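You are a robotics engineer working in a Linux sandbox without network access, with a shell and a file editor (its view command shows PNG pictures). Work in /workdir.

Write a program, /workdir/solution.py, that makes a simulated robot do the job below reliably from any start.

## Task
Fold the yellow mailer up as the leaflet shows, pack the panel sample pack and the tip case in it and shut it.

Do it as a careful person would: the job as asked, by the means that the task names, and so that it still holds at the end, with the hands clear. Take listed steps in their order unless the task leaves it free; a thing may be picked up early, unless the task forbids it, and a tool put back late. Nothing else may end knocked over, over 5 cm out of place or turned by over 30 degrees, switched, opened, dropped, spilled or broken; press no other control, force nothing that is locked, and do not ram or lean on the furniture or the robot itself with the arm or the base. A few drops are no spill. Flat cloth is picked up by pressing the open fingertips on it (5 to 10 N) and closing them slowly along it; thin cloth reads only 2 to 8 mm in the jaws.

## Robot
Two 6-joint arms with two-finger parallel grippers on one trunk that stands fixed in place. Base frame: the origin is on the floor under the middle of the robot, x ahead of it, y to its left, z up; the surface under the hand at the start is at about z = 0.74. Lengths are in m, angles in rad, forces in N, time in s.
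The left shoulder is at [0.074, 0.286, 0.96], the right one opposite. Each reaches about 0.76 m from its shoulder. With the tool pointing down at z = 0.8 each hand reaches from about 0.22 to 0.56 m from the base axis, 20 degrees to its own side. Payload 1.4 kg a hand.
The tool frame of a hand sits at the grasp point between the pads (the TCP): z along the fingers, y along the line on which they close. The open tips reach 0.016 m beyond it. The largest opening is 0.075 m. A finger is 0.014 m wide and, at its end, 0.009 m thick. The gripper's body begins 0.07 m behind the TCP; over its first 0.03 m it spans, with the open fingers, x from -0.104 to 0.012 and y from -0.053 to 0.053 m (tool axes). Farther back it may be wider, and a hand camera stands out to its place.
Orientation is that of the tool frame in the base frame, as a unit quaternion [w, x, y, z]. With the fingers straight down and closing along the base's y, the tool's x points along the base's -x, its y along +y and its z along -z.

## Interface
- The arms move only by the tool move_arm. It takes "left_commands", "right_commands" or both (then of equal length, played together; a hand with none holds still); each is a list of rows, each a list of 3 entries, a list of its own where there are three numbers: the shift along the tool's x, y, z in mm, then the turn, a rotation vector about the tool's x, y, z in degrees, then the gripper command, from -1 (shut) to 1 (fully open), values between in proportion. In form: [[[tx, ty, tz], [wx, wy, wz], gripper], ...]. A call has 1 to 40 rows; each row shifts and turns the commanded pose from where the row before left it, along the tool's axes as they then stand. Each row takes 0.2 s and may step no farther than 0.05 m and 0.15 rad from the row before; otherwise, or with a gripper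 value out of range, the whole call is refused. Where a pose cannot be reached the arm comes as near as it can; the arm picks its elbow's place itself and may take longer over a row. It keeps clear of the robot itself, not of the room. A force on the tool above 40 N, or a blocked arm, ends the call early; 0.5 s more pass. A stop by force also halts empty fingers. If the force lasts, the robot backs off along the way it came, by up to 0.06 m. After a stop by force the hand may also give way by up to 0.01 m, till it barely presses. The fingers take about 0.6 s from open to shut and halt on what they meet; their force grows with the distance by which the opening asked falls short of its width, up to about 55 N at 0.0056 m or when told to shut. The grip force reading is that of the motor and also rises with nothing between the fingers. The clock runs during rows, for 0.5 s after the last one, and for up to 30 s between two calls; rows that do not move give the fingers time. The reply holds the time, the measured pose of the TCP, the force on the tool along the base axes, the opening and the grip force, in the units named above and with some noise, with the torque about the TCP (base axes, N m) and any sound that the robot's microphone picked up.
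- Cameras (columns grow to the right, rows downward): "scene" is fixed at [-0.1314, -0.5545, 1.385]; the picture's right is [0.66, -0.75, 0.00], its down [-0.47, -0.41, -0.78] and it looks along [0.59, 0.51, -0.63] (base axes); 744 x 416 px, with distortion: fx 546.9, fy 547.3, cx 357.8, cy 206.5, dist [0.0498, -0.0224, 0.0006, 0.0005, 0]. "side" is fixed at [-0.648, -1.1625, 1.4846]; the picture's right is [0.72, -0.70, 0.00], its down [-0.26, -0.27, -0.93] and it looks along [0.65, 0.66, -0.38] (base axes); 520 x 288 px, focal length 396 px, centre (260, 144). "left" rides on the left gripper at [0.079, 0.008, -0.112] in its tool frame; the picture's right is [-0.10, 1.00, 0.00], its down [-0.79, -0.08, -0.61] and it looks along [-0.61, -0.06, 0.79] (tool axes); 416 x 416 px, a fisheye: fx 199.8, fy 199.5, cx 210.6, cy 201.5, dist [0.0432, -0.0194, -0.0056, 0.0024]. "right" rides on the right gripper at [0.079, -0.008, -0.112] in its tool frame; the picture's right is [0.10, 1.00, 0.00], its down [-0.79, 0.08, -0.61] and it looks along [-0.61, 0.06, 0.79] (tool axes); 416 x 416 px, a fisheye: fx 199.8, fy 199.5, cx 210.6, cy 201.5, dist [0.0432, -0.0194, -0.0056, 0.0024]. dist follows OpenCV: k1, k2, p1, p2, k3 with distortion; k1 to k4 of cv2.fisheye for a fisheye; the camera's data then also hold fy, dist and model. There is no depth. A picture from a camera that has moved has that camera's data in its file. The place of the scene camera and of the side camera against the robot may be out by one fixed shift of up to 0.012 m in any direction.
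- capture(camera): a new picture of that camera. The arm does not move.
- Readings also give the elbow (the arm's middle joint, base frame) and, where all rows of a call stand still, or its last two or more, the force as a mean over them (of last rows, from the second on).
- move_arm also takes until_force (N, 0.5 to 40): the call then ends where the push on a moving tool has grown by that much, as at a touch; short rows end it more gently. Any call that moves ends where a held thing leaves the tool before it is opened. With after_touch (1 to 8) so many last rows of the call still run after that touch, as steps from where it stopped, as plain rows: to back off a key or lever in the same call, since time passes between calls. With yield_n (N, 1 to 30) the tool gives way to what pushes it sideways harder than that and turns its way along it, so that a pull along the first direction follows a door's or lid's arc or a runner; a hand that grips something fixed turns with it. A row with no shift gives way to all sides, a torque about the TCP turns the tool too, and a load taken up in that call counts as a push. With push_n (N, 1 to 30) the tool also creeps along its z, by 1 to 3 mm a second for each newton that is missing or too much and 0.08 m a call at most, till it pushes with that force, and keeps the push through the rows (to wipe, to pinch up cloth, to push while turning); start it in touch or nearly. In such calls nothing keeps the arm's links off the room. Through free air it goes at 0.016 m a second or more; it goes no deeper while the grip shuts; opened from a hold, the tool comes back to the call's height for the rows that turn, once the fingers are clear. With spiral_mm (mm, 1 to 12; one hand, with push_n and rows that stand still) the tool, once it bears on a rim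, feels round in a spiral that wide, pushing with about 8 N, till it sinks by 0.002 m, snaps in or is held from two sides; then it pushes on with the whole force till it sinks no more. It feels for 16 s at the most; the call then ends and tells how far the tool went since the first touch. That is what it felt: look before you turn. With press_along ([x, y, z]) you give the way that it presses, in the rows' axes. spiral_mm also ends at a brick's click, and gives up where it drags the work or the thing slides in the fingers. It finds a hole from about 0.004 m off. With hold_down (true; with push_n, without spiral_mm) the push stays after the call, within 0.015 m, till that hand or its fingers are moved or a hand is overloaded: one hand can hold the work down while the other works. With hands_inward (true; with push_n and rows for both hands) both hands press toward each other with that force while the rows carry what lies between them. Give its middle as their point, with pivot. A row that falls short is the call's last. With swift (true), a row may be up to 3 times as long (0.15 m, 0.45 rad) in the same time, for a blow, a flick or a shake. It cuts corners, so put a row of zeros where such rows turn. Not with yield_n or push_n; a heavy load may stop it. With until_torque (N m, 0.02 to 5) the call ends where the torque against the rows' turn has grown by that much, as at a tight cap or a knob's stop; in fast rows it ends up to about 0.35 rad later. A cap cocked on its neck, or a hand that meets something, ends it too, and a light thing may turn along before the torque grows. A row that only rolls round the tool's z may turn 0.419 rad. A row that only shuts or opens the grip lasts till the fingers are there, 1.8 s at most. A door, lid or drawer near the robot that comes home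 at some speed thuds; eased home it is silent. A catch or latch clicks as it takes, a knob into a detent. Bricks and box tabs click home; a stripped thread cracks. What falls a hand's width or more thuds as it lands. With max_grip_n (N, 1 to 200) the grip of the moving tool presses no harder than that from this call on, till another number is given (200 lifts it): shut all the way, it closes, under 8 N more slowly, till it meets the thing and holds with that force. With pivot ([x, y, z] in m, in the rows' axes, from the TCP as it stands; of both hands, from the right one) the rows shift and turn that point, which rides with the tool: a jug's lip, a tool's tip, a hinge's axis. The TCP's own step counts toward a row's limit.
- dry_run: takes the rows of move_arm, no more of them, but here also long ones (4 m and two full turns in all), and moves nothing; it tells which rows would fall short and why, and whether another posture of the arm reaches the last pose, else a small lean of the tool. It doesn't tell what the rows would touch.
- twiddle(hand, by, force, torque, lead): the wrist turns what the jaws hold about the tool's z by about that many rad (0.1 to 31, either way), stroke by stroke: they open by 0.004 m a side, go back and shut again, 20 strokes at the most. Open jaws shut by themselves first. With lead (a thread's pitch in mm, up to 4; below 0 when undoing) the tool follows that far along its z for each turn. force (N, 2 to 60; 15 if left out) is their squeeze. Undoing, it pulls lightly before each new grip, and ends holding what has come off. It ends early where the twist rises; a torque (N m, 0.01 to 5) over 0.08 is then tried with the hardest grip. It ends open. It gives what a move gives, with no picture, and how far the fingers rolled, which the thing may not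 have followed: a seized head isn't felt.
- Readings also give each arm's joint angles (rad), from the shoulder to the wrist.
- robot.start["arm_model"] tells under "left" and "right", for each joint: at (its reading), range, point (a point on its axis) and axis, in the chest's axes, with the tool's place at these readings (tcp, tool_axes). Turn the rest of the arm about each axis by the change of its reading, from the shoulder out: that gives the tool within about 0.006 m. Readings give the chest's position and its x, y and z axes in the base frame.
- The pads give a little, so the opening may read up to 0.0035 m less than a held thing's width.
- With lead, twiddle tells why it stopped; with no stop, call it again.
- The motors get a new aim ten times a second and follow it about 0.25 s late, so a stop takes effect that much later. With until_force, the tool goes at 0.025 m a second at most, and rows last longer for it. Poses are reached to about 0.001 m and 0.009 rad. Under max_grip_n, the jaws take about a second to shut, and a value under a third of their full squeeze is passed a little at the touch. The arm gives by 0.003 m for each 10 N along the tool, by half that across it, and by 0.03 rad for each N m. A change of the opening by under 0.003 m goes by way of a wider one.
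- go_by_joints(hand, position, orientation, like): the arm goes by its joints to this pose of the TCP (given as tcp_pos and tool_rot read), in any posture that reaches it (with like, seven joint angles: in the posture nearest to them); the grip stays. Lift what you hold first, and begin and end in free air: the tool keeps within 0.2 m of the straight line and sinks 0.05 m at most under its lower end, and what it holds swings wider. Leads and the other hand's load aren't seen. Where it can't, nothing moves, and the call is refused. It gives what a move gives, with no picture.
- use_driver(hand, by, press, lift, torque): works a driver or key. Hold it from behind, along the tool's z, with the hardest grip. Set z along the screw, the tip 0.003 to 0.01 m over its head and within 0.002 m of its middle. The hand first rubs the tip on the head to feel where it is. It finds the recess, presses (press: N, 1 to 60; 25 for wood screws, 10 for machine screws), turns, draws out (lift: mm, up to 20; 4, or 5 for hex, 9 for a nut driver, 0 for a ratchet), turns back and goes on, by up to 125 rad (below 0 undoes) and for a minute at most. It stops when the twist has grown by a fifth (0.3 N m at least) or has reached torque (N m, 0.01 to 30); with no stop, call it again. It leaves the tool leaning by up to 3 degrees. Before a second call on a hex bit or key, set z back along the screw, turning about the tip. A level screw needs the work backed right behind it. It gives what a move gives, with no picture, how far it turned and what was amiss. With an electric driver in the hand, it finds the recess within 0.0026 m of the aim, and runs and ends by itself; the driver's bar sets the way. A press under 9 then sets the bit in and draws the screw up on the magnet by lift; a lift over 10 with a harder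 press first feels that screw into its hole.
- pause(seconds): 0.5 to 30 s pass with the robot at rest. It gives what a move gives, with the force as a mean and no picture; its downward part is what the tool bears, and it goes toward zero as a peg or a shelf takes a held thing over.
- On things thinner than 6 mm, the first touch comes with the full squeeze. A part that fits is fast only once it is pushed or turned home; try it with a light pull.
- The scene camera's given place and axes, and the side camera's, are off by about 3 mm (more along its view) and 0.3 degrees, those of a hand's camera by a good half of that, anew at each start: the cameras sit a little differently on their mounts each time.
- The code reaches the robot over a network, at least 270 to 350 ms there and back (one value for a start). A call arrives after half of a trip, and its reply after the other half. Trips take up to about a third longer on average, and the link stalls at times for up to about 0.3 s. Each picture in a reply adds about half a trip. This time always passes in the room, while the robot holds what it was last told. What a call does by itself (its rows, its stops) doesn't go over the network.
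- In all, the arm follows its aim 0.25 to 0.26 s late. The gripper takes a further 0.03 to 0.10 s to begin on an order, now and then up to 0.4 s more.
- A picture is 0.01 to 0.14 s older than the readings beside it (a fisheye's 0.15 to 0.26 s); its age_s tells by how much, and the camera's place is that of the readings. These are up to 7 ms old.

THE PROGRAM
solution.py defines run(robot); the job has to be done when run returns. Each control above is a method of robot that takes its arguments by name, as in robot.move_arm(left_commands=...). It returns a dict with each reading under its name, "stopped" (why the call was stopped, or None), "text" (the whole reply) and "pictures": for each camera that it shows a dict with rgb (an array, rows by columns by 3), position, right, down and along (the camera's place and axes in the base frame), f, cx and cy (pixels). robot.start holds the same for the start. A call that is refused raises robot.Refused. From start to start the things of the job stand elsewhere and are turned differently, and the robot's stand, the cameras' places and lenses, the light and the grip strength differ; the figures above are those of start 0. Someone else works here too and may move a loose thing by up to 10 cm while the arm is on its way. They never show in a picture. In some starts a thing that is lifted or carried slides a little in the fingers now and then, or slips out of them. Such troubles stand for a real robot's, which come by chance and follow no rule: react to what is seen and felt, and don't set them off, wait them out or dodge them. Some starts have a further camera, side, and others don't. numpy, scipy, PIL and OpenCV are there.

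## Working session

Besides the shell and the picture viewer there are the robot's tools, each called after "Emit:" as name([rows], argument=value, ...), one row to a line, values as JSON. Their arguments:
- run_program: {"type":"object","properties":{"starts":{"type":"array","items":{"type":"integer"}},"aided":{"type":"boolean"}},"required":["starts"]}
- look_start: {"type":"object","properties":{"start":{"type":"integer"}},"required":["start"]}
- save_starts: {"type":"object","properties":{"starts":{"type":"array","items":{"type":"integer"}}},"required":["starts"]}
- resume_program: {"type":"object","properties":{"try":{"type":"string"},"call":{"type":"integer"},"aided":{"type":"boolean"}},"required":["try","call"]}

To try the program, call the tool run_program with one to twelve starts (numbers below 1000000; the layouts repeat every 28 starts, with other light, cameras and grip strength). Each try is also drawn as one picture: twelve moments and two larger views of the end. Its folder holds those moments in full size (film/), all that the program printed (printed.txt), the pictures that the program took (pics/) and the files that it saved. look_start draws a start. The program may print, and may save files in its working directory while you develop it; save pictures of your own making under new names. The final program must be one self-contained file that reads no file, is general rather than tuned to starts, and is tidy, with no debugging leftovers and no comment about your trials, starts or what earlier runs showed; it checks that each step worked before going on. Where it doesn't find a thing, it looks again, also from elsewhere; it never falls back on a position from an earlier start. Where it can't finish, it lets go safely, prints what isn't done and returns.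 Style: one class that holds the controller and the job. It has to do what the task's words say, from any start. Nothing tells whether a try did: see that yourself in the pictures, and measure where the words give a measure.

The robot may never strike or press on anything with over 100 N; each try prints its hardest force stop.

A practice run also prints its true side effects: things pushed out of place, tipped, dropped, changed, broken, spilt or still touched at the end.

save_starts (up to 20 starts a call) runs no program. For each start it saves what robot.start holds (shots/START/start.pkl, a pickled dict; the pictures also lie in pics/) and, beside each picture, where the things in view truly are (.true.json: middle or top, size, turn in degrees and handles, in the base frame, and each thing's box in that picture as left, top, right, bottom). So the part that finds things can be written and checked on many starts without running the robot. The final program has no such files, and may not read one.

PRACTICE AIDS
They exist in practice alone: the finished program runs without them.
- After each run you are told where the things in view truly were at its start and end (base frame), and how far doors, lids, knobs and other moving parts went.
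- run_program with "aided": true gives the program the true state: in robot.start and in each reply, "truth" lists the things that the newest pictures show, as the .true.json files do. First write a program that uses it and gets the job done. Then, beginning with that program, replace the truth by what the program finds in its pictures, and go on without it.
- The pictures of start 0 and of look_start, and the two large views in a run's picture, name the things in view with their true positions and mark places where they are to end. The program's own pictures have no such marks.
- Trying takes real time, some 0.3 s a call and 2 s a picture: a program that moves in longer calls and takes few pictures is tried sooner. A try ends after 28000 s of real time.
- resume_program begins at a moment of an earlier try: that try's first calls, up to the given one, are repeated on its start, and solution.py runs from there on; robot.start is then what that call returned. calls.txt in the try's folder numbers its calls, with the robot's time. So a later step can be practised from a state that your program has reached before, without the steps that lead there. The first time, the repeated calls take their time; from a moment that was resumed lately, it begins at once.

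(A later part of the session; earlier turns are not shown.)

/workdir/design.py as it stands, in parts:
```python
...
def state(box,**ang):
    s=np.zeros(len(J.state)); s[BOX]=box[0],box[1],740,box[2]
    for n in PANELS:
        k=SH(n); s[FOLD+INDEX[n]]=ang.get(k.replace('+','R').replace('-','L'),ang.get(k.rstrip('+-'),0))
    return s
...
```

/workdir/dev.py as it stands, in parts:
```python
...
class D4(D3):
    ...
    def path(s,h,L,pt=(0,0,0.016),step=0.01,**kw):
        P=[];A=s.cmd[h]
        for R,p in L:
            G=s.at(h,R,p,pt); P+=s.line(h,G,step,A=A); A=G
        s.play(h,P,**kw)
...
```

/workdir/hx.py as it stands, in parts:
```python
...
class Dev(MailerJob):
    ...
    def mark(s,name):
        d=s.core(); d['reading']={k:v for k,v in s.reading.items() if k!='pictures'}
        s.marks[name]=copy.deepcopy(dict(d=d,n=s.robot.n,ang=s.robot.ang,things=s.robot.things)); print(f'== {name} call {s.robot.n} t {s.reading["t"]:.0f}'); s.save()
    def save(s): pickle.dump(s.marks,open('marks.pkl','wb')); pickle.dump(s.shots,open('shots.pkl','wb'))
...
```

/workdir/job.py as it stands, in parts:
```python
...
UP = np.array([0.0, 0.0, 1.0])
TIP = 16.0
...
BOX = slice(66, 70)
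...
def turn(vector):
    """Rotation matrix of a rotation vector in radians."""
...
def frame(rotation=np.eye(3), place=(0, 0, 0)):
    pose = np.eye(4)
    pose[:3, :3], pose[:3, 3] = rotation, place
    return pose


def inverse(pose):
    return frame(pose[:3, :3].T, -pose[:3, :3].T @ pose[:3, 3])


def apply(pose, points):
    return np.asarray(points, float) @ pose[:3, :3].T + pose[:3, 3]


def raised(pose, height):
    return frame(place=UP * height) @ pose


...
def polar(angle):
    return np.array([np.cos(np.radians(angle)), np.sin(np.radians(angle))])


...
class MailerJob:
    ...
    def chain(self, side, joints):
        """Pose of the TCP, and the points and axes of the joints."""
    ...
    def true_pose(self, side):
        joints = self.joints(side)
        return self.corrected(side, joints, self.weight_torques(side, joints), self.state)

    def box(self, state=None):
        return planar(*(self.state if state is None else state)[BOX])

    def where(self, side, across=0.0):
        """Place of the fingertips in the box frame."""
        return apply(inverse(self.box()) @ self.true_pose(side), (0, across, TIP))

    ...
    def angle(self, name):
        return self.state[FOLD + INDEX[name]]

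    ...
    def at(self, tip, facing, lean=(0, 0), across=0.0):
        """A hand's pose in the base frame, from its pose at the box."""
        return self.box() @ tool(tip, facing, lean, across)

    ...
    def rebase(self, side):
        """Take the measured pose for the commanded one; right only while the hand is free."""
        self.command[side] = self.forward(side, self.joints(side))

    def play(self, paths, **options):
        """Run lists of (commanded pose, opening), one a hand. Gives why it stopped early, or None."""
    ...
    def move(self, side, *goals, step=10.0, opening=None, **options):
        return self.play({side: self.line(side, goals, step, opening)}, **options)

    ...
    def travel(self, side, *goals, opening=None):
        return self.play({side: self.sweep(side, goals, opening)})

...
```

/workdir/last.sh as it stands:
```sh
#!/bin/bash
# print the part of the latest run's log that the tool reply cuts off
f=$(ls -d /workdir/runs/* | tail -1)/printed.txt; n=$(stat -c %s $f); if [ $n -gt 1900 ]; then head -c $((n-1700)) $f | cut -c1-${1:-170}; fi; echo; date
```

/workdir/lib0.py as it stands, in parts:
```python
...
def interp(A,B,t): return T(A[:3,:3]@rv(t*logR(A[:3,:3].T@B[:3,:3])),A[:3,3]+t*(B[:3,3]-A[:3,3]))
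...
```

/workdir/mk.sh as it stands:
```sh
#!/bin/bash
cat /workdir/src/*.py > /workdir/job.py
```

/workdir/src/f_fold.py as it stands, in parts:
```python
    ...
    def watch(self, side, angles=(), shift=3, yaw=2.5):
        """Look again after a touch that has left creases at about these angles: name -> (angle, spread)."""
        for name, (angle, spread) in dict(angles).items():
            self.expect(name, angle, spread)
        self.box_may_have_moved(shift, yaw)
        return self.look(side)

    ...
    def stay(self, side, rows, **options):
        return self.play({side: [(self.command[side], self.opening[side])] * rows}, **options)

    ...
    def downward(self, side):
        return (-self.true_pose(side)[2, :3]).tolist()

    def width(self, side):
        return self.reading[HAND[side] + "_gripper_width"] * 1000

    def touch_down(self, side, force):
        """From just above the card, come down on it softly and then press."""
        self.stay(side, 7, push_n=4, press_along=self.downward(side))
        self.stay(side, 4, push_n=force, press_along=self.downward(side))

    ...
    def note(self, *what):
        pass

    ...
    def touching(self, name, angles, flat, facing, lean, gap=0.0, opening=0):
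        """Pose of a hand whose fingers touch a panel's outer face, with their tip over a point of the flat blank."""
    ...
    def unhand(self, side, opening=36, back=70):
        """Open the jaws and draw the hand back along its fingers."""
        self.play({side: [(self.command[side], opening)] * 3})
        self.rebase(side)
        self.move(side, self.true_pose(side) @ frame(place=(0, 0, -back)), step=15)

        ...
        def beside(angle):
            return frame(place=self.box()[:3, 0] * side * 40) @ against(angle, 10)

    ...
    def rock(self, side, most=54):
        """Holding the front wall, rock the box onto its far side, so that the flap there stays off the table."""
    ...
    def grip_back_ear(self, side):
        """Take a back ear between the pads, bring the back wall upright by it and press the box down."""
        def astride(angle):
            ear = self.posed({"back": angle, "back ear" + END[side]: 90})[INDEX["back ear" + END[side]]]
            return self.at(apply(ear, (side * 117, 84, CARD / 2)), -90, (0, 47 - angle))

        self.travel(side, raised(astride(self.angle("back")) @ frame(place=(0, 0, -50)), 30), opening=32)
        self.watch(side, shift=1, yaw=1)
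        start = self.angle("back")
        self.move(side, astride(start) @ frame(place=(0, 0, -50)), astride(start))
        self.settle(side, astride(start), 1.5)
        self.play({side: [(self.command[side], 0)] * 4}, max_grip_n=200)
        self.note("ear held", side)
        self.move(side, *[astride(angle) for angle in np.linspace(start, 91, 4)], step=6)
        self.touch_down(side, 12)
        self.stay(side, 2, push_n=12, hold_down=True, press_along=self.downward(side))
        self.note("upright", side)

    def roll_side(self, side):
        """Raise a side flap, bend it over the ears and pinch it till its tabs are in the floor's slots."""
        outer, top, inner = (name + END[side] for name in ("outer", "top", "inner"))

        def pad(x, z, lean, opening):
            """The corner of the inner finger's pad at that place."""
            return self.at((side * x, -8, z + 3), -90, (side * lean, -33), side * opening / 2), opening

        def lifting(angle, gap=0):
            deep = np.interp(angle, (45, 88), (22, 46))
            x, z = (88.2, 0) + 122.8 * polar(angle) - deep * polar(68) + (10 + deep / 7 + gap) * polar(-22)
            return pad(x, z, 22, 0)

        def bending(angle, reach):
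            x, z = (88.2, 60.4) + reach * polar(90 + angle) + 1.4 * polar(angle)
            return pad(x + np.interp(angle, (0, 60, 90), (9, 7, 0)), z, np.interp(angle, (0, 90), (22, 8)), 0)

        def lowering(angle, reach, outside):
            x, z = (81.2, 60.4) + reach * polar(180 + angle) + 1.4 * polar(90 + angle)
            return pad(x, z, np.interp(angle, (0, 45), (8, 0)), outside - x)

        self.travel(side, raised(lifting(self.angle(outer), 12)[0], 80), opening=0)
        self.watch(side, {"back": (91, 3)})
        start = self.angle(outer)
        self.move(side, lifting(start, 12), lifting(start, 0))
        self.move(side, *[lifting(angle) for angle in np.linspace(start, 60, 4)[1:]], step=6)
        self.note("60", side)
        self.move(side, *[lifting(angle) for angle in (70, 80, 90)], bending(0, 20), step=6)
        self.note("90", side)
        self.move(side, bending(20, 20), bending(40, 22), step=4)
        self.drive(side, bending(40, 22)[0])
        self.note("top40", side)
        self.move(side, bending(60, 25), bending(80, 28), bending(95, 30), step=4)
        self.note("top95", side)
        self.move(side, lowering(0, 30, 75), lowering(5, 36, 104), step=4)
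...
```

Emit:
resume_program(try="050_start24", call=172, aided=true)

```text
start 24: the program ran to its end; ended at 623 s after 137 calls; force stops 6, the hardest at 52 N; side effects: sb box left front ear is still touched; sb box left back ear is still touched; sb box right inner is still touched; picture: runs/054_start24/film.png
truly, at the start (base frame, m): yellow mailer middle [0.398, -0.156, 0.741], turned -148.0 degrees; panel sample pack middle [0.55, 0.115, 0.749], turned 170.0 degrees; yellow mailer inside top [0.4, -0.159, 0.743], turned -148.0 degrees; tip case middle [0.737, -0.101, 0.748], turned 7.0 degrees; yellow mailer right back ear middle [0.35, -0.283, 0.741], turned to 0.0 degrees (shut 90.0, open 0.0); yellow mailer right outer wall middle [0.299, -0.219, 0.741], turned to -0.0 degrees (shut 90.0, open 0.0); yellow mailer right wall top middle [0.271, -0.236, 0.741], turned to 0.0 degrees (shut 90.0, open 0.0); yellow mailer right inner wall middle [0.243, -0.253, 0.741], turned to 0.0 degrees (shut 90.0, open 0.0); yellow mailer right lid wing middle [0.404, -0.349, 0.741], turned to 0.0 degrees (shut 90.0, open 0.0); yellow mailer back wall middle [0.443, -0.226, 0.741], turned to -0.0 degrees (shut 90.0, open 0.0); yellow mailer left front ear middle [0.446, -0.028, 0.741], turned to -0.0 degrees (shut 90.0, open 0.0); yellow mailer lid middle [0.487, -0.295, 0.741], turned to -0.0 degrees (shut 90.0, open 0.0); yellow mailer right front ear middle [0.263, -0.144, 0.741], turned to -0.0 degrees (shut 90.0, open 0.0); yellow mailer front wall middle [0.354, -0.085, 0.741], turned to 0.0 degrees (shut 90.0, open 0.0); brake nut middle [0.223, -0.407, 0.747], turned -135.0 degrees; driver card middle [0.297, -0.46, 0.76], turned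 -130.0 degrees
truly, at the end (base frame, m): yellow mailer middle [0.388, -0.154, 0.741], turned -90.0 degrees; panel sample pack middle [0.55, 0.115, 0.749], turned 170.0 degrees; yellow mailer inside top [0.392, -0.154, 0.743], turned -90.0 degrees; tip case middle [0.737, -0.101, 0.748], turned 7.0 degrees; yellow mailer left back ear middle [0.417, -0.068, 0.77], turned to 89.0 degrees (shut 90.0, open 0.0); yellow mailer right inner wall middle [0.388, -0.235, 0.8], turned to 28.5 degrees (shut 90.0, open 0.0); yellow mailer left outer wall middle [0.387, -0.037, 0.752], turned to 20.0 degrees (shut 90.0, open 0.0); yellow mailer left front ear middle [0.354, -0.07, 0.771], turned to 92.5 degrees (shut 90.0, open 0.0); yellow mailer right wall top middle [0.388, -0.267, 0.795], turned to 84.3 degrees (shut 90.0, open 0.0); yellow mailer right front ear middle [0.354, -0.232, 0.771], turned to 107.5 degrees (shut 90.0, open 0.0); yellow mailer right outer wall middle [0.388, -0.256, 0.768], turned to 61.6 degrees (shut 90.0, open 0.0); yellow mailer right back ear middle [0.419, -0.235, 0.77], turned to 98.4 degrees (shut 90.0, open 0.0); yellow mailer left wall top middle [0.386, -0.006, 0.763], turned to 0.3 degrees (shut 90.0, open 0.0); yellow mailer right lid wing middle [0.444, -0.252, 0.853], turned to 0.6 degrees (shut 90.0, open 0.0); yellow mailer left lid wing middle [0.443, -0.055, 0.853], turned to 0.6 degrees (shut 90.0, open 0.0); yellow mailer left inner wall middle [0.386, 0.024, 0.774], turned to 0.5 degrees (shut 90.0, open 0.0)
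truly, parts that move: yellow mailer right back ear turns from 90 (shut) to 0 (open) degrees: 0 at the start, 0 to 0 on the way, 0 at the end; yellow mailer right outer wall turns from 90 (shut) to 0 (open) degrees: -0 at the start, -0 to -0 on the way, -0 at the end; yellow mailer right wall top turns from 90 (shut) to 0 (open) degrees: 0 at the start, 0 to 0 on the way, 0 at the end; yellow mailer right inner wall turns from 90 (shut) to 0 (open) degrees: 0 at the start, 0 to 0 on the way, 0 at the end; yellow mailer right lid wing turns from 90 (shut) to 0 (open) degrees: 0 at the start, 0 to 0 on the way, 0 at the end; yellow mailer back wall turns from 90 (shut) to 0 (open) degrees: -0 at the start, -0 to -0 on the way, -0 at the end; yellow mailer left front ear turns from 90 (shut) to 0 (open) degrees: -0 at the start, -0 to -0 on the way, -0 at the end; yellow mailer lid turns from 90 (shut) to 0 (open) degrees: -0 at the start, -0 to -0 on the way, -0 at the end
 joint 6 at its end (1 is at the shoulder); short by 0.009 m and 0.017 rad)
front ear+ w0 g35 #261 tip[ 56 -30  22] ln[43 17] F[ 1 -2  1] dB[1 7 2] tilt0 fe+=155
done w0 g35 #267 tip[125 -24 109] ln[43 -5] F[ 0 -1 -2] dB[4 2 0] tilt0 fe+=90
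  SHORT#269 left  row 8 (row 8: the arm can't take that pose from this posture; short by 0.01 m and 0.07 rad)
rocked w2 g50 #270 tip[-10 -60  76] ln[-1 -5] F[-3  0  3] dB[21 -2  0] tilt26 o+=25
  SHORT#272 left  row 1 (row 1: the arm can't take that pose from this posture; short by 0.012 m and 0.105 rad)
level w2 g50 #274 tip[-23 -58  76] ln[-1 -5] F[-2  0  3] dB[7 1 0] tilt26 
   est-true 
  SHORT#276 left  row 1 (row 1: joint 4 at its end (1 is at the shoulder); short by 0.003 m and 0.0 rad)
== ears call 276 t 571
ear held w2 g50 #282 tip[-85  31  37] ln[  0 -28] F[4 3 1] dB[7 1 0] tilt1 o+=9 B=72 be-=90 o-=20
upright w2 g50 #287 tip[-85  22  26] ln[  1 -45] F[-3 -7 14] dB[9 5 2] tilt0 B=89 be-=88
== held call 287 t 588
  STOP#290 stopped in row 11 (right hand): the force on the tool passed its limit at 42 N (the readings are from after th
60 w0 g0 #292 tip[158  -3  71] ln[ 22 -35] F[4 2 0] dB[ 3  7 -1] tilt0 o+=27 t+=36 i+=15
90 w0 g0 #294 tip[105  -3  78] ln[ 23 -35] F[ 0  1 -2] dB[ 3  7 -1] tilt0 o+=46 t+=79 i+=10
top40 w0 g0 #298 tip[84 -8 81] ln[ 16 -35] F[0 4 0] dB[ 3  7 -1] tilt0 o+=57 t+=82 i+=9
  STOP#299 stopped in row 11 (right hand): the force on the tool passed its limit at 40 N (the readings are from after th
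top95 w0 g0 #300 tip[68 -8 63] ln[  6 -33] F[  3 -10  21] dB[ 3  7 -1] tilt0 be+=93 o+=65 t+=83 i+=29 fe+=107
  STOP#301 stopped in row 6 (right hand): the force on the tool passed its limit at 46 N (the readings are from after the
open w61 g0 #302 tip[22 -8 76] ln[ 15 -34] F[  1 -11  21] dB[ 3  8 -1] tilt0 be+=88 o+=61 t+=89 i+=23 fe+=101 F=85
  STOP#303 stopped in row 5 (right hand): the force on the tool passed its limit at 46 N (the readings are from after the
in50 w60 g0 #304 tip[22 -6 75] ln[ 14 -34] F[ 1 -9 22] dB[ 2  8 -1] tilt0 fe+=100
  STOP#305 stopped in row 4 (right hand): the force on the tool passed its limit at 46 N (the readings are from after the
in80 w36 g0 #306 tip[42 -4 68] ln[ 10 -34] F[  2 -11  22] dB[ 2  8 -1] tilt0 be+=90 fe+=102
  STOP#307 stopped in row 3 (right hand): the force on the tool passed its limit at 52 N (the readings are from after the
pinch w0 g2 #309 tip[70  2 64] ln[  7 -36] F[ 2 -4 12] dB[ 2  9 -1] tilt0 be+=98 t+=84 i+=28 fe+=108
== pinched call 309 t 622
```

```bash
cd /workdir && ./last.sh
```

```text
gripped w2 g50 #182 tip[ 39 -56  23] ln[27 -6] F[-1  3  1] F=84
back ear- w0 g39 #187 tip[-108   27   29] ln[-45 -27] F[-1  4 -2] dB[-1  0  1] tilt2 B=88 F=86 be-=61
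  RESCUE {'be-': (42, 31)}
done w0 g38 #194 tip[-153   56  109] ln[-44 -19] F[ 0  3 -3] B=78 F=84 be-=31
back ear- w0 g38 #199 tip[-54  35  26] ln[-44 -24] F[-4 -2  3] dB[-3  2  1] tilt0 B=76 be-=153
done w0 g39 #205 tip[-126   17  110] ln[-44 -24] F[ 0  0 -2] B=73 be-=88
front ear- w0 g39 #210 tip[-55 -30  24] ln[-43  16] F[-4 -4  1] dB[ 1  9 -1] tilt0 fe-=159
done w0 g39 #216 tip[-123  -24  107] ln[-43  -5] F[ 1  0 -2] fe-=93
  SHORT#218 right row 13 (row 13: the arm would meet the other arm; short by 0.011 m and 0.07 rad)
rocked w2 g50 #219 tip[-22 -59 111] ln[-21  -6] F[0 0 4] dB[-36  -1   1] tilt48 o-=48
  SHORT#221 right row 1 (row 1: the arm would meet the other arm; short by 0.011 m and 0.105 rad)
level w2 g50 #223 tip[  8 -58 111] ln[-21  -6] F[2 0 4] dB[-5  0  0] tilt48 
   est-true o-:25/48
  SHORT#225 right row 1 (row 1: the arm would meet the other arm; short by 0.01 m and 0.0 rad)
gripped w2 g50 #233 tip[-38 -57  24] ln[-27  -6] F[3 3 1] dB[4 3 0] tilt0 B=70 o-=23
back ear+ w0 g35 #238 tip[108  31  28] ln[ 45 -28] F[ 4  2 -1] dB[5 0 0] tilt0 be+=55 B=92
  RESCUE {'be+': (42, 27)}
done w0 g35 #245 tip[150  60 107] ln[ 44 -19] F[ 0  1 -2] dB[4 3 0] tilt0 be+=27 B=79
back ear+ w0 g36 #250 tip[55 36 26] ln[ 44 -25] F[ 2 -3  2] dB[3 2 0] tilt0 be+=150 B=78
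done w0 g35 #256 tip[127  20 107] ln[ 44 -25] F[ 0  0 -3] dB[4 1 0] tilt0 be+=87 B=76
  SHORT#259 right row 5 (row 5: joint 6 at its end (1 is at the shoulder); short by 0.009 m and 0.017 rad)
front ear+ w0 g35 #261 tip[ 56 -30  22] ln[43 17] F[ 1 -2  1] dB[1 7 2] tilt0 fe+=155
done w0 g35 #267 tip[125 -24 109] ln[43 -5] F[ 0 -1 -2] dB[4 2 0] tilt0 fe+=90
  SHORT#269 left  row 8 (row 8: the arm can't take that pose from this posture; short by 0.01 m and 0.07 rad)
rocked w2 g50 #270 tip[-10 -60  76] ln[-1 -5] F[-3  0  3] dB[21 -2  0] tilt26 o+=25
  SHORT#272 left  row 1 (row 1: the arm can't take that pose from this posture; short by 0.012 m and 0.105 rad)
level w2 g50 #274 tip[-23 -58  76] ln[-1 -5] F[-2  0  3] dB[7 1 0] tilt26 
   est-true 
  SHORT#276 left  row 1 (row 1: joint 4 at its end (1 is at the shoulder); short by 0.003 m and 0.0 rad)
== ears call 276 t 571
ear held w2 g50 #282 tip[-85  31  37]

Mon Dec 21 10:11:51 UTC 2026
```

```bash
cd /workdir && cat > mont.py <<'E'
"montage of a run's pictures: mont.py RUN n1 n2 .. (call numbers); scene pictures are cropped round the box"
import sys,glob,json,cv2,numpy as np
d=glob.glob(f'/workdir/runs/{sys.argv[1]}*')[0]; fs=sorted(glob.glob(d+'/pics/*.png')); T=[]
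for a in sys.argv[2:]:
    f=glob.glob(d+f'/film/{a[1:]}*')[0] if a[0]=='f' else min(fs,key=lambda f:abs(int(f.split('/')[-1].split('_')[0])-int(a)))
    im=cv2.imread(f)
    if im.shape[1]>im.shape[0]:
        y=(np.minimum(im[...,2],im[...,1]).astype(int)-im[...,0]>50); y[:,int(.62*im.shape[1]):]=0; r,c=np.nonzero(y); S=int(im.shape[0]*.62)
        r0=int(np.clip(np.median(r)-S*.58,0,im.shape[0]-S)); c0=int(np.clip(np.median(c)-S/2,0,im.shape[1]-S)); im=im[r0:r0+S,c0:c0+S]
    im=cv2.resize(im,(340,340),interpolation=cv2.INTER_CUBIC); cv2.putText(im,f.split('/')[-1][:9],(4,14),0,.5,(0,0,255),1); T.append(im)
n=min(4,len(T)); T+=[0*T[0]]*(-len(T)%n)
cv2.imwrite('/workdir/v/m.png',np.vstack([np.hstack(T[i:i+n]) for i in range(0,len(T),n)]))
E
ls runs/054*/pics | grep png | tail -14 | tr '\n' ' '; sed -n '286,293p' runs/054*/calls.txt | cut -c1-400; python mont.py 054 $(ls runs/054*/pics | grep png | tail -10 | head -8 | cut -d_ -f1)
```

```text
316_left.png 317_scene.png 321_left.png 325_scene.png 330_scene.png 332_right.png 335_scene.png 337_scene.png 341_scene.png 343_scene.png 345_scene.png 347_scene.png 349_scene.png 352_scene.png 286 587.9 s move_arm
287 588.2 s capture
288 591.0 s move_arm
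289 591.3 s capture
290 594.6 s move_arm
291 599.2 s move_arm
292 599.5 s capture
293 603.5 s move_arm
```

View /workdir/v/m.png

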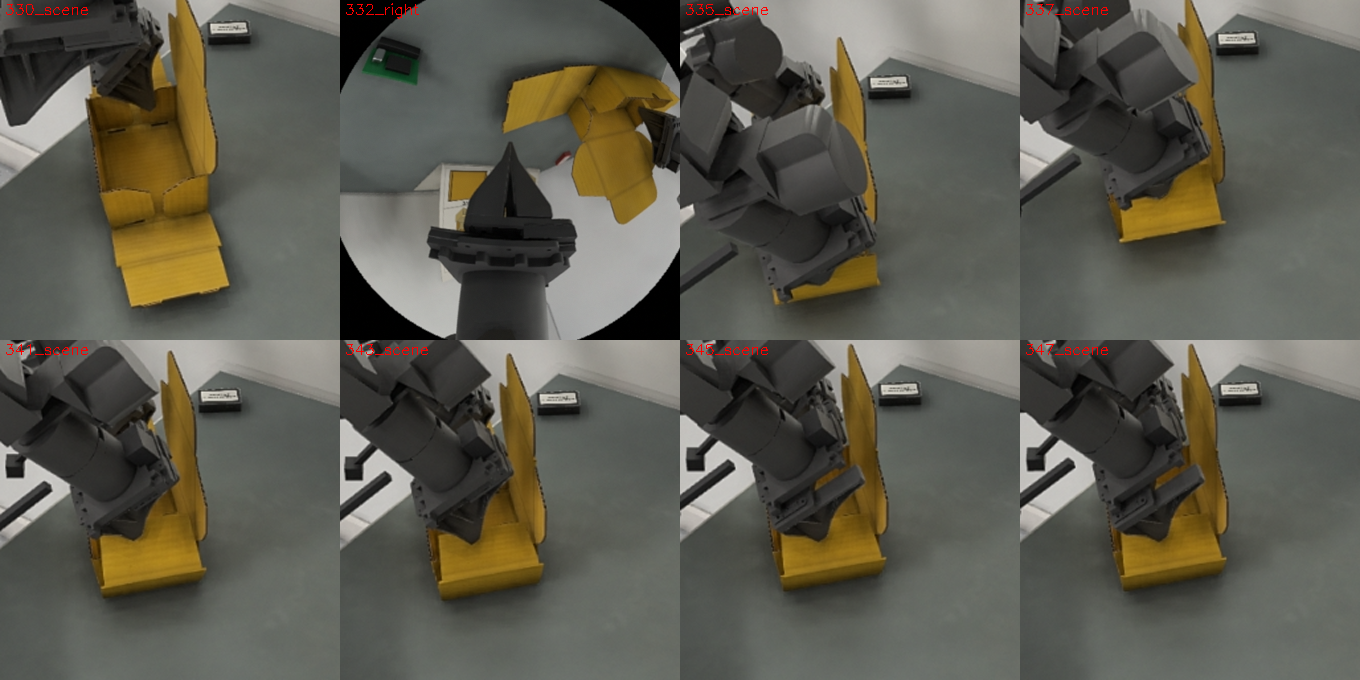

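```bash
cd /workdir
python - <<'E'
s=open('src/f_fold.py').read()
a=s.index('        def lifting(angle'); b=s.index('        def bending(')
s=s[:a]+'''        def lifting(angle, gap=0):
            reach, lean = np.interp(angle, (10, 30, 48, 58), (117, 110, 92, 79)), np.interp(angle, (60, 90), (35, 22))
            pose = self.touching(outer, {outer: angle, top: 0, inner: 0}, (side * (88.2 + reach), -8), -90, (side * lean, -33), gap)
            return raised(pose, max(0, self.state[BOX][2] + 10 - apply(pose, (0, 0, TIP))[2])), 0

'''+s[b:]
s=s.replace('''        self.travel(side, raised(lifting(self.angle(outer), 12)[0], 80), opening=0)
        self.watch(side, {"back": (91, 3)})
        start = self.angle(outer)
        self.move(side, lifting(start, 12), lifting(start, 0))
        self.move(side, *[lifting(angle) for angle in np.linspace(start, 60, 4)[1:]], step=6)
''','''        beside = lambda: frame(place=self.box()[:3, 0] * side * 22) @ lifting(10)[0]
        self.travel(side, raised(beside(), 80), opening=0)
        self.watch(side, {"back": (91, 3)})
        self.move(side, beside(), lifting(10))
        self.note("under", side)
        self.move(side, *[lifting(angle) for angle in (20, 30, 40, 50, 60)], step=6)
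''')
open('src/f_fold.py','w').write(s)
E
./mk.sh; cat > solution.py <<'E'
import sys; sys.path.insert(0,'/workdir')
from hx import *
def run(robot):
  d=Dev(robot,'054','held')
  try:
    d.roll_side(1); d.mark('pinched')
    d.unhand(1,40,80); d.note('free',1)
  finally: d.save()
E
```

```text
(no output)
```

Emit:
resume_program(try="054_start24", call=287, aided=true)

```text
start 24: the program ran to its end; ended at 626 s after 25 calls; force stops 2, the hardest at 49 N; side effects: sb box left front ear is still touched; sb box left back ear is still touched; picture: runs/055_start24/film.png
truly, at the start (base frame, m): yellow mailer middle [0.398, -0.156, 0.741], turned -148.0 degrees; panel sample pack middle [0.55, 0.115, 0.749], turned 170.0 degrees; yellow mailer inside top [0.4, -0.159, 0.743], turned -148.0 degrees; tip case middle [0.737, -0.101, 0.748], turned 7.0 degrees; yellow mailer right back ear middle [0.35, -0.283, 0.741], turned to 0.0 degrees (shut 90.0, open 0.0); yellow mailer right outer wall middle [0.299, -0.219, 0.741], turned to -0.0 degrees (shut 90.0, open 0.0); yellow mailer right wall top middle [0.271, -0.236, 0.741], turned to 0.0 degrees (shut 90.0, open 0.0); yellow mailer right inner wall middle [0.243, -0.253, 0.741], turned to 0.0 degrees (shut 90.0, open 0.0); yellow mailer right lid wing middle [0.404, -0.349, 0.741], turned to 0.0 degrees (shut 90.0, open 0.0); yellow mailer back wall middle [0.443, -0.226, 0.741], turned to -0.0 degrees (shut 90.0, open 0.0); yellow mailer left front ear middle [0.446, -0.028, 0.741], turned to -0.0 degrees (shut 90.0, open 0.0); yellow mailer lid middle [0.487, -0.295, 0.741], turned to -0.0 degrees (shut 90.0, open 0.0); yellow mailer right front ear middle [0.263, -0.144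, 0.741], turned to -0.0 degrees (shut 90.0, open 0.0); yellow mailer front wall middle [0.354, -0.085, 0.741], turned to 0.0 degrees (shut 90.0, open 0.0); brake nut middle [0.223, -0.407, 0.747], turned -135.0 degrees; driver card middle [0.297, -0.46, 0.76], turned -130.0 degrees
truly, at the end (base frame, m): yellow mailer middle [0.387, -0.167, 0.744], turned -89.0 degrees; panel sample pack middle [0.55, 0.115, 0.749], turned 170.0 degrees; yellow mailer inside top [0.391, -0.167, 0.745], turned -89.0 degrees; tip case middle [0.737, -0.101, 0.748], turned 7.0 degrees; yellow mailer left back ear middle [0.416, -0.08, 0.77], turned to 86.9 degrees (shut 90.0, open 0.0); yellow mailer left outer wall middle [0.385, -0.051, 0.751], turned to 20.0 degrees (shut 90.0, open 0.0); yellow mailer left front ear middle [0.353, -0.082, 0.772], turned to 89.8 degrees (shut 90.0, open 0.0); yellow mailer left wall top middle [0.385, -0.019, 0.761], turned to 0.3 degrees (shut 90.0, open 0.0); yellow mailer right inner wall middle [0.388, -0.267, 0.815], turned to 47.4 degrees (shut 90.0, open 0.0); yellow mailer right front ear middle [0.355, -0.253, 0.776], turned to 87.4 degrees (shut 90.0, open 0.0); yellow mailer left lid wing middle [0.441, -0.065, 0.853], turned to 0.6 degrees (shut 90.0, open 0.0); yellow mailer left inner wall middle [0.384, 0.011, 0.772], turned to 0.5 degrees (shut 90.0, open 0.0); yellow mailer back wall middle [0.441, -0.166, 0.773], turned to 89.3 degrees (shut 90.0, open 0.0); yellow mailer right wall top middle [0.388, -0.291, 0.795], turned to 47.4 degrees (shut 90.0, open 0.0); yellow mailer front wall middle [0.33, -0.167, 0.773], turned to 84.9 degrees (shut 90.0, open 0.0); yellow mailer right outer wall middle [0.388, -0.274, 0.769], turned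 to 50.3 degrees (shut 90.0, open 0.0)
truly, parts that move: yellow mailer right back ear turns from 90 (shut) to 0 (open) degrees: 0 at the start, 0 to 0 on the way, 0 at the end; yellow mailer right outer wall turns from 90 (shut) to 0 (open) degrees: -0 at the start, -0 to -0 on the way, -0 at the end; yellow mailer right wall top turns from 90 (shut) to 0 (open) degrees: 0 at the start, 0 to 0 on the way, 0 at the end; yellow mailer right inner wall turns from 90 (shut) to 0 (open) degrees: 0 at the start, 0 to 0 on the way, 0 at the end; yellow mailer right lid wing turns from 90 (shut) to 0 (open) degrees: 0 at the start, 0 to 0 on the way, 0 at the end; yellow mailer back wall turns from 90 (shut) to 0 (open) degrees: -0 at the start, -0 to -0 on the way, -0 at the end; yellow mailer left front ear turns from 90 (shut) to 0 (open) degrees: -0 at the start, -0 to -0 on the way, -0 at the end; yellow mailer lid turns from 90 (shut) to 0 (open) degrees: -0 at the start, -0 to -0 on the way, -0 at the end
under w0 g35 #291 tip[211  -9  10] ln[ 39 -37] F[ 2  1 -2] dB[6 5 0] tilt0 
60 w0 g36 #293 tip[145  -7  60] ln[ 38 -37] F[ 4  2 -1] dB[ 5  5 -1] tilt0 o+=20 t+=65 i+=14
90 w0 g35 #295 tip[103  -7  82] ln[ 24 -35] F[ 1  0 -2] dB[ 5  5 -1] tilt0 o+=55 i+=11
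top40 w0 g35 #298 tip[83 -7 82] ln[ 17 -34] F[ 3  2 -1] dB[ 5  5 -1] tilt0 o+=69 t+=67
top95 w0 g35 #300 tip[63 -7 64] ln[  9 -34] F[ 1 -2  8] dB[ 5  5 -1] tilt0 be+=89 o+=83 t+=89 i+=13 fe+=95
open w58 g0 #302 tip[ 15 -11  76] ln[ 19 -33] F[-9 -5 14] dB[ 5  5 -1] tilt0 o+=81 t+=78 i+=37 fe+=88
in50 w37 g0 #304 tip[38 -5 45] ln[  6 -34] F[ -5 -11  27] dB[ 8  7 -1] tilt0 o+=89 t+=81 i+=87 fe-=92 fe+=89
  STOP#305 stopped in row 4 (right hand): the force on the tool passed its limit at 44 N (the readings are from after the
in80 w22 g0 #306 tip[50 -3 42] ln[  5 -34] F[  1 -13  22] dB[ 8  7 -1] tilt0 
  STOP#307 stopped in row 3 (right hand): the force on the tool passed its limit at 49 N (the readings are from after the
pinch w0 g39 #309 tip[70  0 41] ln[  4 -35] F[ 1 -8 14] dB[ 8  7 -1] tilt0 
== pinched call 309 t 620
free w40 g0 #312 tip[ 73 -48 102] ln[  4 -34] F[ 0  3 -1] dB[16  6  0] tilt1 o+=50 t+=47 i+=47 fe-=90 fe+=87 be-=87
```

```bash
cd /workdir
python - <<'E'
s=open('src/f_fold.py').read()
a=s.index('    def roll_side(')
s=s[:a]+'''    def press_down(self, side, force=12):
        self.touch_down(side, force)
        self.stay(side, 2, push_n=force, hold_down=True, press_along=self.downward(side))

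    def roll_side(self, side):
        """Raise a side flap, bend it over the ears and pinch it till its tabs are in the floor's slots."""
        def jaws(x, z, lean, opening, finger=-1):
            """The end of the inner (-1) or outer (1) finger's pad at that place."""
            return self.at((side * x, -8, z + 3), -90, (side * lean, -33), -finger * side * opening / 2), opening

        def under(angle, deep, gap=0.0):
            """The shut fingers' inner flank under the flap's edge."""
            x, z = (88.2, 0) + 122.8 * polar(angle) - deep * polar(50) + (9 + deep / 6 + gap) * polar(-40)
            return jaws(x, z, 40, 0)

        self.travel(side, raised(under(20, 30, 25)[0], 80), opening=0)
        self.watch(side)
        self.rebase(-side)
        hold, edge = self.true_pose(-side), self.box() @ frame(place=(-side * 88.2, 0, 0))
        self.move(-side, edge @ frame(turn((0, np.radians(-side * 12), 0))) @ inverse(edge) @ hold)
        self.move(side, under(20, 30, 25), under(20, 30))
        self.note("under", side)
        self.move(-side, hold)
        self.press_down(-side)
        self.note("down", side)
        self.move(side, under(30, 26), under(40, 22), under(48, 22), step=6)
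        self.note("48", side)
        self.move(side, under(56, 34), jaws(128, 64, 38, 10), step=6)
        self.note("62", side)
        self.move(side, jaws(112, 74, 35, 40), jaws(92, 82, 32, 60), step=6)
        self.note("A", side, side * self.width(side) / 2)
        self.move(side, jaws(76, 79, 35, 58), jaws(64, 73, 35, 48), jaws(90, 50, 35, 34, 1), step=4)
        self.note("C", side, -side * self.width(side) / 2)
        self.move(side, jaws(89, 44, 20, 42, 1), step=4)
        self.note("D", side, -side * self.width(side) / 2)
        self.move(side, jaws(89, 36, 6, 38, 1), step=4)
        self.note("E", side, -side * self.width(side) / 2)
        self.move(side, jaws(89, 28, 0, 28, 1), jaws(89, 25, 0, 16, 1), step=3)
        self.note("F", side, -side * self.width(side) / 2)
        self.move(side, jaws(89.5, 24, 0, 9.7, 1))
        self.play({side: [(self.command[side], 0)] * 5}, max_grip_n=200)
        self.note("pinch", side)
'''
s=s.replace('''        self.touch_down(side, 12)
        self.stay(side, 2, push_n=12, hold_down=True, press_along=self.downward(side))
        self.note("upright"''','''        self.press_down(side)
        self.note("upright"''')
open('src/f_fold.py','w').write(s)
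E
./mk.sh
```

```text
(no output)
```

Emit:
resume_program(try="054_start24", call=287, aided=true)

```text
start 24: the program ran to its end; ended at 636 s after 31 calls; force stops 0; side effects: sb box left front ear is still touched; sb box left back ear is still touched; picture: runs/056_start24/film.png
truly, at the start (base frame, m): yellow mailer middle [0.398, -0.156, 0.741], turned -148.0 degrees; panel sample pack middle [0.55, 0.115, 0.749], turned 170.0 degrees; yellow mailer inside top [0.4, -0.159, 0.743], turned -148.0 degrees; tip case middle [0.737, -0.101, 0.748], turned 7.0 degrees; yellow mailer right back ear middle [0.35, -0.283, 0.741], turned to 0.0 degrees (shut 90.0, open 0.0); yellow mailer right outer wall middle [0.299, -0.219, 0.741], turned to -0.0 degrees (shut 90.0, open 0.0); yellow mailer right wall top middle [0.271, -0.236, 0.741], turned to 0.0 degrees (shut 90.0, open 0.0); yellow mailer right inner wall middle [0.243, -0.253, 0.741], turned to 0.0 degrees (shut 90.0, open 0.0); yellow mailer right lid wing middle [0.404, -0.349, 0.741], turned to 0.0 degrees (shut 90.0, open 0.0); yellow mailer back wall middle [0.443, -0.226, 0.741], turned to -0.0 degrees (shut 90.0, open 0.0); yellow mailer left front ear middle [0.446, -0.028, 0.741], turned to -0.0 degrees (shut 90.0, open 0.0); yellow mailer lid middle [0.487, -0.295, 0.741], turned to -0.0 degrees (shut 90.0, open 0.0); yellow mailer right front ear middle [0.263, -0.144, 0.741], turned to -0.0 degrees (shut 90.0, open 0.0); yellow mailer front wall middle [0.354, -0.085, 0.741], turned to 0.0 degrees (shut 90.0, open 0.0); brake nut middle [0.223, -0.407, 0.747], turned -135.0 degrees; driver card middle [0.297, -0.46, 0.76], turned -130.0 degrees
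truly, at the end (base frame, m): yellow mailer middle [0.389, -0.159, 0.742], turned -91.0 degrees; panel sample pack middle [0.55, 0.115, 0.749], turned 170.0 degrees; yellow mailer inside top [0.393, -0.159, 0.744], turned -91.0 degrees; tip case middle [0.737, -0.101, 0.748], turned 7.0 degrees; yellow mailer left back ear middle [0.42, -0.074, 0.77], turned to 89.6 degrees (shut 90.0, open 0.0); yellow mailer left outer wall middle [0.39, -0.043, 0.751], turned to 20.0 degrees (shut 90.0, open 0.0); yellow mailer left front ear middle [0.357, -0.075, 0.772], turned to 93.3 degrees (shut 90.0, open 0.0); yellow mailer left wall top middle [0.391, -0.012, 0.762], turned to 0.3 degrees (shut 90.0, open 0.0); yellow mailer right inner wall middle [0.388, -0.253, 0.803], turned to 62.4 degrees (shut 90.0, open 0.0); yellow mailer right front ear middle [0.355, -0.245, 0.773], turned to 86.8 degrees (shut 90.0, open 0.0); yellow mailer left lid wing middle [0.444, -0.06, 0.853], turned to 0.5 degrees (shut 90.0, open 0.0); yellow mailer right wall top middle [0.387, -0.282, 0.793], turned to 52.3 degrees (shut 90.0, open 0.0); yellow mailer left inner wall middle [0.391, 0.019, 0.774], turned to 0.5 degrees (shut 90.0, open 0.0); yellow mailer back wall middle [0.443, -0.159, 0.772], turned to 90.0 degrees (shut 90.0, open 0.0); yellow mailer right outer wall middle [0.387, -0.265, 0.766], turned to 51.9 degrees (shut 90.0, open 0.0); yellow mailer front wall middle [0.332, -0.158, 0.771], turned to 84.5 degrees (shut 90.0, open 0.0)
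truly, parts that move: yellow mailer right back ear turns from 90 (shut) to 0 (open) degrees: 0 at the start, 0 to 0 on the way, 0 at the end; yellow mailer right outer wall turns from 90 (shut) to 0 (open) degrees: -0 at the start, -0 to -0 on the way, -0 at the end; yellow mailer right wall top turns from 90 (shut) to 0 (open) degrees: 0 at the start, 0 to 0 on the way, 0 at the end; yellow mailer right inner wall turns from 90 (shut) to 0 (open) degrees: 0 at the start, 0 to 0 on the way, 0 at the end; yellow mailer right lid wing turns from 90 (shut) to 0 (open) degrees: 0 at the start, 0 to 0 on the way, 0 at the end; yellow mailer back wall turns from 90 (shut) to 0 (open) degrees: -0 at the start, -0 to -0 on the way, -0 at the end; yellow mailer left front ear turns from 90 (shut) to 0 (open) degrees: -0 at the start, -0 to -0 on the way, -0 at the end; yellow mailer lid turns from 90 (shut) to 0 (open) degrees: -0 at the start, -0 to -0 on the way, -0 at the end
  RESCUE box [ 5. -9. -1.  2.] found0.46
  RESCUE {'B': (75, 89)}
under w0 g34 #293 tip[198 -11  11] ln[ 44 -39] F[ 4  2 -3] dB[ 3  5 -1] tilt12 
down w0 g35 #298 tip[197 -11  12] ln[ 44 -39] F[ 1  0 -2] dB[ 6  6 -1] tilt0 o+=18 t+=4 i+=3 fe-=93 be-=89
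48 w0 g35 #300 tip[170  -7  67] ln[ 44 -39] F[ 4  1 -1] dB[ 6  6 -1] tilt0 o+=37 t+=9 i+=9
62 w10 g0 #302 tip[136  -6  63] ln[ 42 -39] F[ 4  2 -1] dB[ 6  6 -1] tilt0 o+=60 t+=8 i+=3
A w60 g0 #304 tip[97 -9 82] ln[ 35 -36] F[ 4  1 -1] dB[ 6  6 -1] tilt1 be+=89 o+=88
C w34 g0 #306 tip[97 -1 55] ln[ 38 -39] F[3 3 2] dB[ 6  6 -1] tilt0 be+=90 o+=90 t+=63 i+=8
D w42 g0 #308 tip[92 -3 49] ln[ 23 -36] F[ 1  2 -1] dB[ 6  6 -1] tilt0 t+=87
E w38 g2 #310 tip[90 -3 43] ln[  7 -34] F[0 0 3] dB[ 6  6 -1] tilt0 t+=93 i+=26
F w18 g20 #312 tip[91 -3 32] ln[  0 -34] F[ 2 -5 15] dB[ 6  7 -1] tilt0 t+=88 i+=75
pinch w8 g50 #315 tip[86 -2 33] ln[  0 -34] F[ 1 -7 21] dB[ 6  7 -1] tilt0 t+=69 i+=111
== pinched call 315 t 629
free w40 g0 #318 tip[ 87 -50  93] ln[  0 -33] F[ 0  4 -1] dB[ 6  7 -2] tilt0 o+=52 t+=52 i+=62 fe+=87
```

```bash
cd /workdir
python - <<'E'
s=open('src/f_fold.py').read()
a=s.index('        self.note("E", side')
s=s[:a]+'''        self.move(side, jaws(89, 22, 0, 34, 1), jaws(89, 14, 0, 32, 1), step=3)
        self.note("F", side, -side * self.width(side) / 2)
        self.jaws = jaws
'''
for k in ('under','down','48','62','A','C'):
    import re
    s=re.sub(r'        self.note\("%s", side.*\n'%k,'',s[:]) if k!='down' else s.replace('''        self.press_down(-side)
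        self.note("down", side)
''','''        self.press_down(-side)
''')
open('src/f_fold.py','w').write(s)
E
./mk.sh; cat > solution.py <<'E'
import sys; sys.path.insert(0,'/workdir')
from hx import *
def run(robot):
  d=Dev(robot,'054','held')
  try:
    d.roll_side(1); J=d.jaws; del d.jaws; d.mark('F')
    for grip in (6,12,25):
      d.rebase(1); z=d.where(1)[2]-3
      d.move(1,J(89.5,z,0,20,1),J(89.5,z,0,10,1),step=1.5,max_grip_n=grip); d.note('10',1)
      d.play({1:[(d.command[1],0)]*8},max_grip_n=grip); d.note('shut%d'%grip,1)
      d.move(1,J(89.5,z-8,0,0,1),step=1.5,opening=0); d.note('down',1)
      d.move(1,J(89.5,z-5,0,14,1),step=1.5); d.stay(1,5); d.note('14',1)
      d.move(1,J(89.5,z,0,28,1),step=1.5); d.note('28',1)
      if d.robot.ang['top+']+d.robot.ang['inner+']>172: break
    d.unhand(1,40,80); d.note('free',1); d.mark('side')
  finally: d.save()
E
```

```text
(no output)
```

Emit:
resume_program(try="054_start24", call=287, aided=true)

```text
start 24: the program ran to its end; ended at 675 s after 54 calls; force stops 0; side effects: sb box left front ear is still touched; sb box left back ear is still touched; picture: runs/057_start24/film.png
truly, at the start (base frame, m): yellow mailer middle [0.398, -0.156, 0.741], turned -148.0 degrees; panel sample pack middle [0.55, 0.115, 0.749], turned 170.0 degrees; yellow mailer inside top [0.4, -0.159, 0.743], turned -148.0 degrees; tip case middle [0.737, -0.101, 0.748], turned 7.0 degrees; yellow mailer right back ear middle [0.35, -0.283, 0.741], turned to 0.0 degrees (shut 90.0, open 0.0); yellow mailer right outer wall middle [0.299, -0.219, 0.741], turned to -0.0 degrees (shut 90.0, open 0.0); yellow mailer right wall top middle [0.271, -0.236, 0.741], turned to 0.0 degrees (shut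 90.0, open 0.0); yellow mailer right inner wall middle [0.243, -0.253, 0.741], turned to 0.0 degrees (shut 90.0, open 0.0); yellow mailer right lid wing middle [0.404, -0.349, 0.741], turned to 0.0 degrees (shut 90.0, open 0.0); yellow mailer back wall middle [0.443, -0.226, 0.741], turned to -0.0 degrees (shut 90.0, open 0.0); yellow mailer left front ear middle [0.446, -0.028, 0.741], turned to -0.0 degrees (shut 90.0, open 0.0); yellow mailer lid middle [0.487, -0.295, 0.741], turned to -0.0 degrees (shut 90.0, open 0.0); yellow mailer right front ear middle [0.263, -0.144, 0.741], turned to -0.0 degrees (shut 90.0, open 0.0); yellow mailer front wall middle [0.354, -0.085, 0.741], turned to 0.0 degrees (shut 90.0, open 0.0); brake nut middle [0.223, -0.407, 0.747], turned -135.0 degrees; driver card middle [0.297, -0.46, 0.76], turned -130.0 degrees
truly, at the end (base frame, m): yellow mailer middle [0.389, -0.16, 0.742], turned -91.0 degrees; panel sample pack middle [0.55, 0.115, 0.749], turned 170.0 degrees; yellow mailer inside top [0.393, -0.16, 0.744], turned -91.0 degrees; tip case middle [0.737, -0.101, 0.748], turned 7.0 degrees; yellow mailer left back ear middle [0.421, -0.075, 0.77], turned to 90.0 degrees (shut 90.0, open 0.0); yellow mailer left outer wall middle [0.392, -0.044, 0.751], turned to 20.0 degrees (shut 90.0, open 0.0); yellow mailer left front ear middle [0.358, -0.076, 0.772], turned to 93.9 degrees (shut 90.0, open 0.0); yellow mailer left wall top middle [0.393, -0.013, 0.762], turned to 0.3 degrees (shut 90.0, open 0.0); yellow mailer right front ear middle [0.354, -0.244, 0.774], turned to 89.5 degrees (shut 90.0, open 0.0); yellow mailer right wall top middle [0.387, -0.244, 0.803], turned to 74.8 degrees (shut 90.0, open 0.0);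 yellow mailer left lid wing middle [0.446, -0.061, 0.853], turned to 0.5 degrees (shut 90.0, open 0.0); yellow mailer right inner wall middle [0.388, -0.241, 0.775], turned to 104.2 degrees (shut 90.0, open 0.0); yellow mailer right outer wall middle [0.387, -0.248, 0.773], turned to 89.7 degrees (shut 90.0, open 0.0); yellow mailer left inner wall middle [0.393, 0.018, 0.773], turned to 0.5 degrees (shut 90.0, open 0.0); yellow mailer back wall middle [0.443, -0.161, 0.772], turned to 89.9 degrees (shut 90.0, open 0.0); yellow mailer front wall middle [0.333, -0.158, 0.772], turned to 84.6 degrees (shut 90.0, open 0.0)
truly, parts that move: yellow mailer right back ear turns from 90 (shut) to 0 (open) degrees: 0 at the start, 0 to 0 on the way, 0 at the end; yellow mailer right outer wall turns from 90 (shut) to 0 (open) degrees: -0 at the start, -0 to -0 on the way, -0 at the end; yellow mailer right wall top turns from 90 (shut) to 0 (open) degrees: 0 at the start, 0 to 0 on the way, 0 at the end; yellow mailer right inner wall turns from 90 (shut) to 0 (open) degrees: 0 at the start, 0 to 0 on the way, 0 at the end; yellow mailer right lid wing turns from 90 (shut) to 0 (open) degrees: 0 at the start, 0 to 0 on the way, 0 at the end; yellow mailer back wall turns from 90 (shut) to 0 (open) degrees: -0 at the start, -0 to -0 on the way, -0 at the end; yellow mailer left front ear turns from 90 (shut) to 0 (open) degrees: -0 at the start, -0 to -0 on the way, -0 at the end; yellow mailer lid turns from 90 (shut) to 0 (open) degrees: -0 at the start, -0 to -0 on the way, -0 at the end
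  RESCUE box [ 6. -9. -1.  2.] found0.45
  RESCUE {'B': (75, 89)}
D w42 g0 #302 tip[91 -4 49] ln[ 23 -36] F[1 2 0] dB[ 5  6 -1] tilt0 be+=90 o+=90 t+=87 i+=8
F w32 g1 #305 tip[89 -4 20] ln[  1 -34] F[ 1 -2  3] dB[ 5  6 -1] tilt0 t+=93 i+=59
== F call 305 t 622
10 w20 g5 #307 tip[81 -5 21] ln[  1 -34] F[-1  3 -1] dB[ 5  6 -2] tilt0 t+=85 i+=81
shut6 w20 g4 #309 tip[81 -4 21] ln[  1 -34] F[-2  2  0] dB[ 5  6 -2] tilt0 
down w20 g6 #311 tip[82 -4 15] ln[  2 -34] F[-3 -4 12] dB[ 5  6 -2] tilt0 
14 w20 g7 #314 tip[79 -4 16] ln[  1 -34] F[ 0 -1  4] dB[ 5  6 -2] tilt0 
28 w28 g1 #316 tip[ 77 -11  17] ln[  0 -32] F[-1  3 -2] dB[ 5  6 -2] tilt0 i+=77
10 w18 g8 #318 tip[ 82 -12  16] ln[  0 -32] F[-1  1  1] dB[ 5  6 -2] tilt0 t+=78 i+=92
shut12 w17 g8 #320 tip[ 83 -11  17] ln[  0 -32] F[ 0 -2  1] dB[ 5  6 -2] tilt0 t+=75 i+=96
down w17 g8 #322 tip[ 84 -10  11] ln[  2 -33] F[-3 -4 12] dB[ 5  6 -2] tilt0 i+=97
14 w16 g7 #325 tip[ 82 -10  11] ln[  1 -33] F[ 1 -3  4] dB[ 5  7 -2] tilt0 t+=71 i+=102
28 w28 g1 #327 tip[ 77 -11  16] ln[ -1 -33] F[ 1  0 -3] dB[ 5  6 -2] tilt1 o+=89 t+=75 i+=86
  STOP#328 stopped in row 7 (right hand): the held thing left the tool; the commanded pose is now the measured one
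10 w13 g0 #329 tip[ 86 -11  16] ln[ -1 -33] F[-1  0 -1] dB[ 5  7 -2] tilt0 o+=90 t+=69 i+=111
shut25 w9 g33 #331 tip[ 87 -11  16] ln[ -1 -33] F[-2  1  0] dB[ 5  7 -2] tilt0 
down w9 g34 #333 tip[ 88 -11  10] ln[  0 -32] F[ -7 -13  31] dB[ 6  7 -2] tilt0 t+=72 i+=108
14 w14 g0 #336 tip[83 -9 11] ln[  0 -33] F[ 1  0 -2] dB[ 6  7 -2] tilt1 t+=75 i+=104
28 w28 g0 #338 tip[76 -9 15] ln[  0 -33] F[ 1  1 -3] dB[ 6  7 -2] tilt1 
free w40 g0 #341 tip[ 75 -53  83] ln[  0 -33] F[ 0  3 -1] dB[ 6  7 -2] tilt1 
== side call 341 t 674
```

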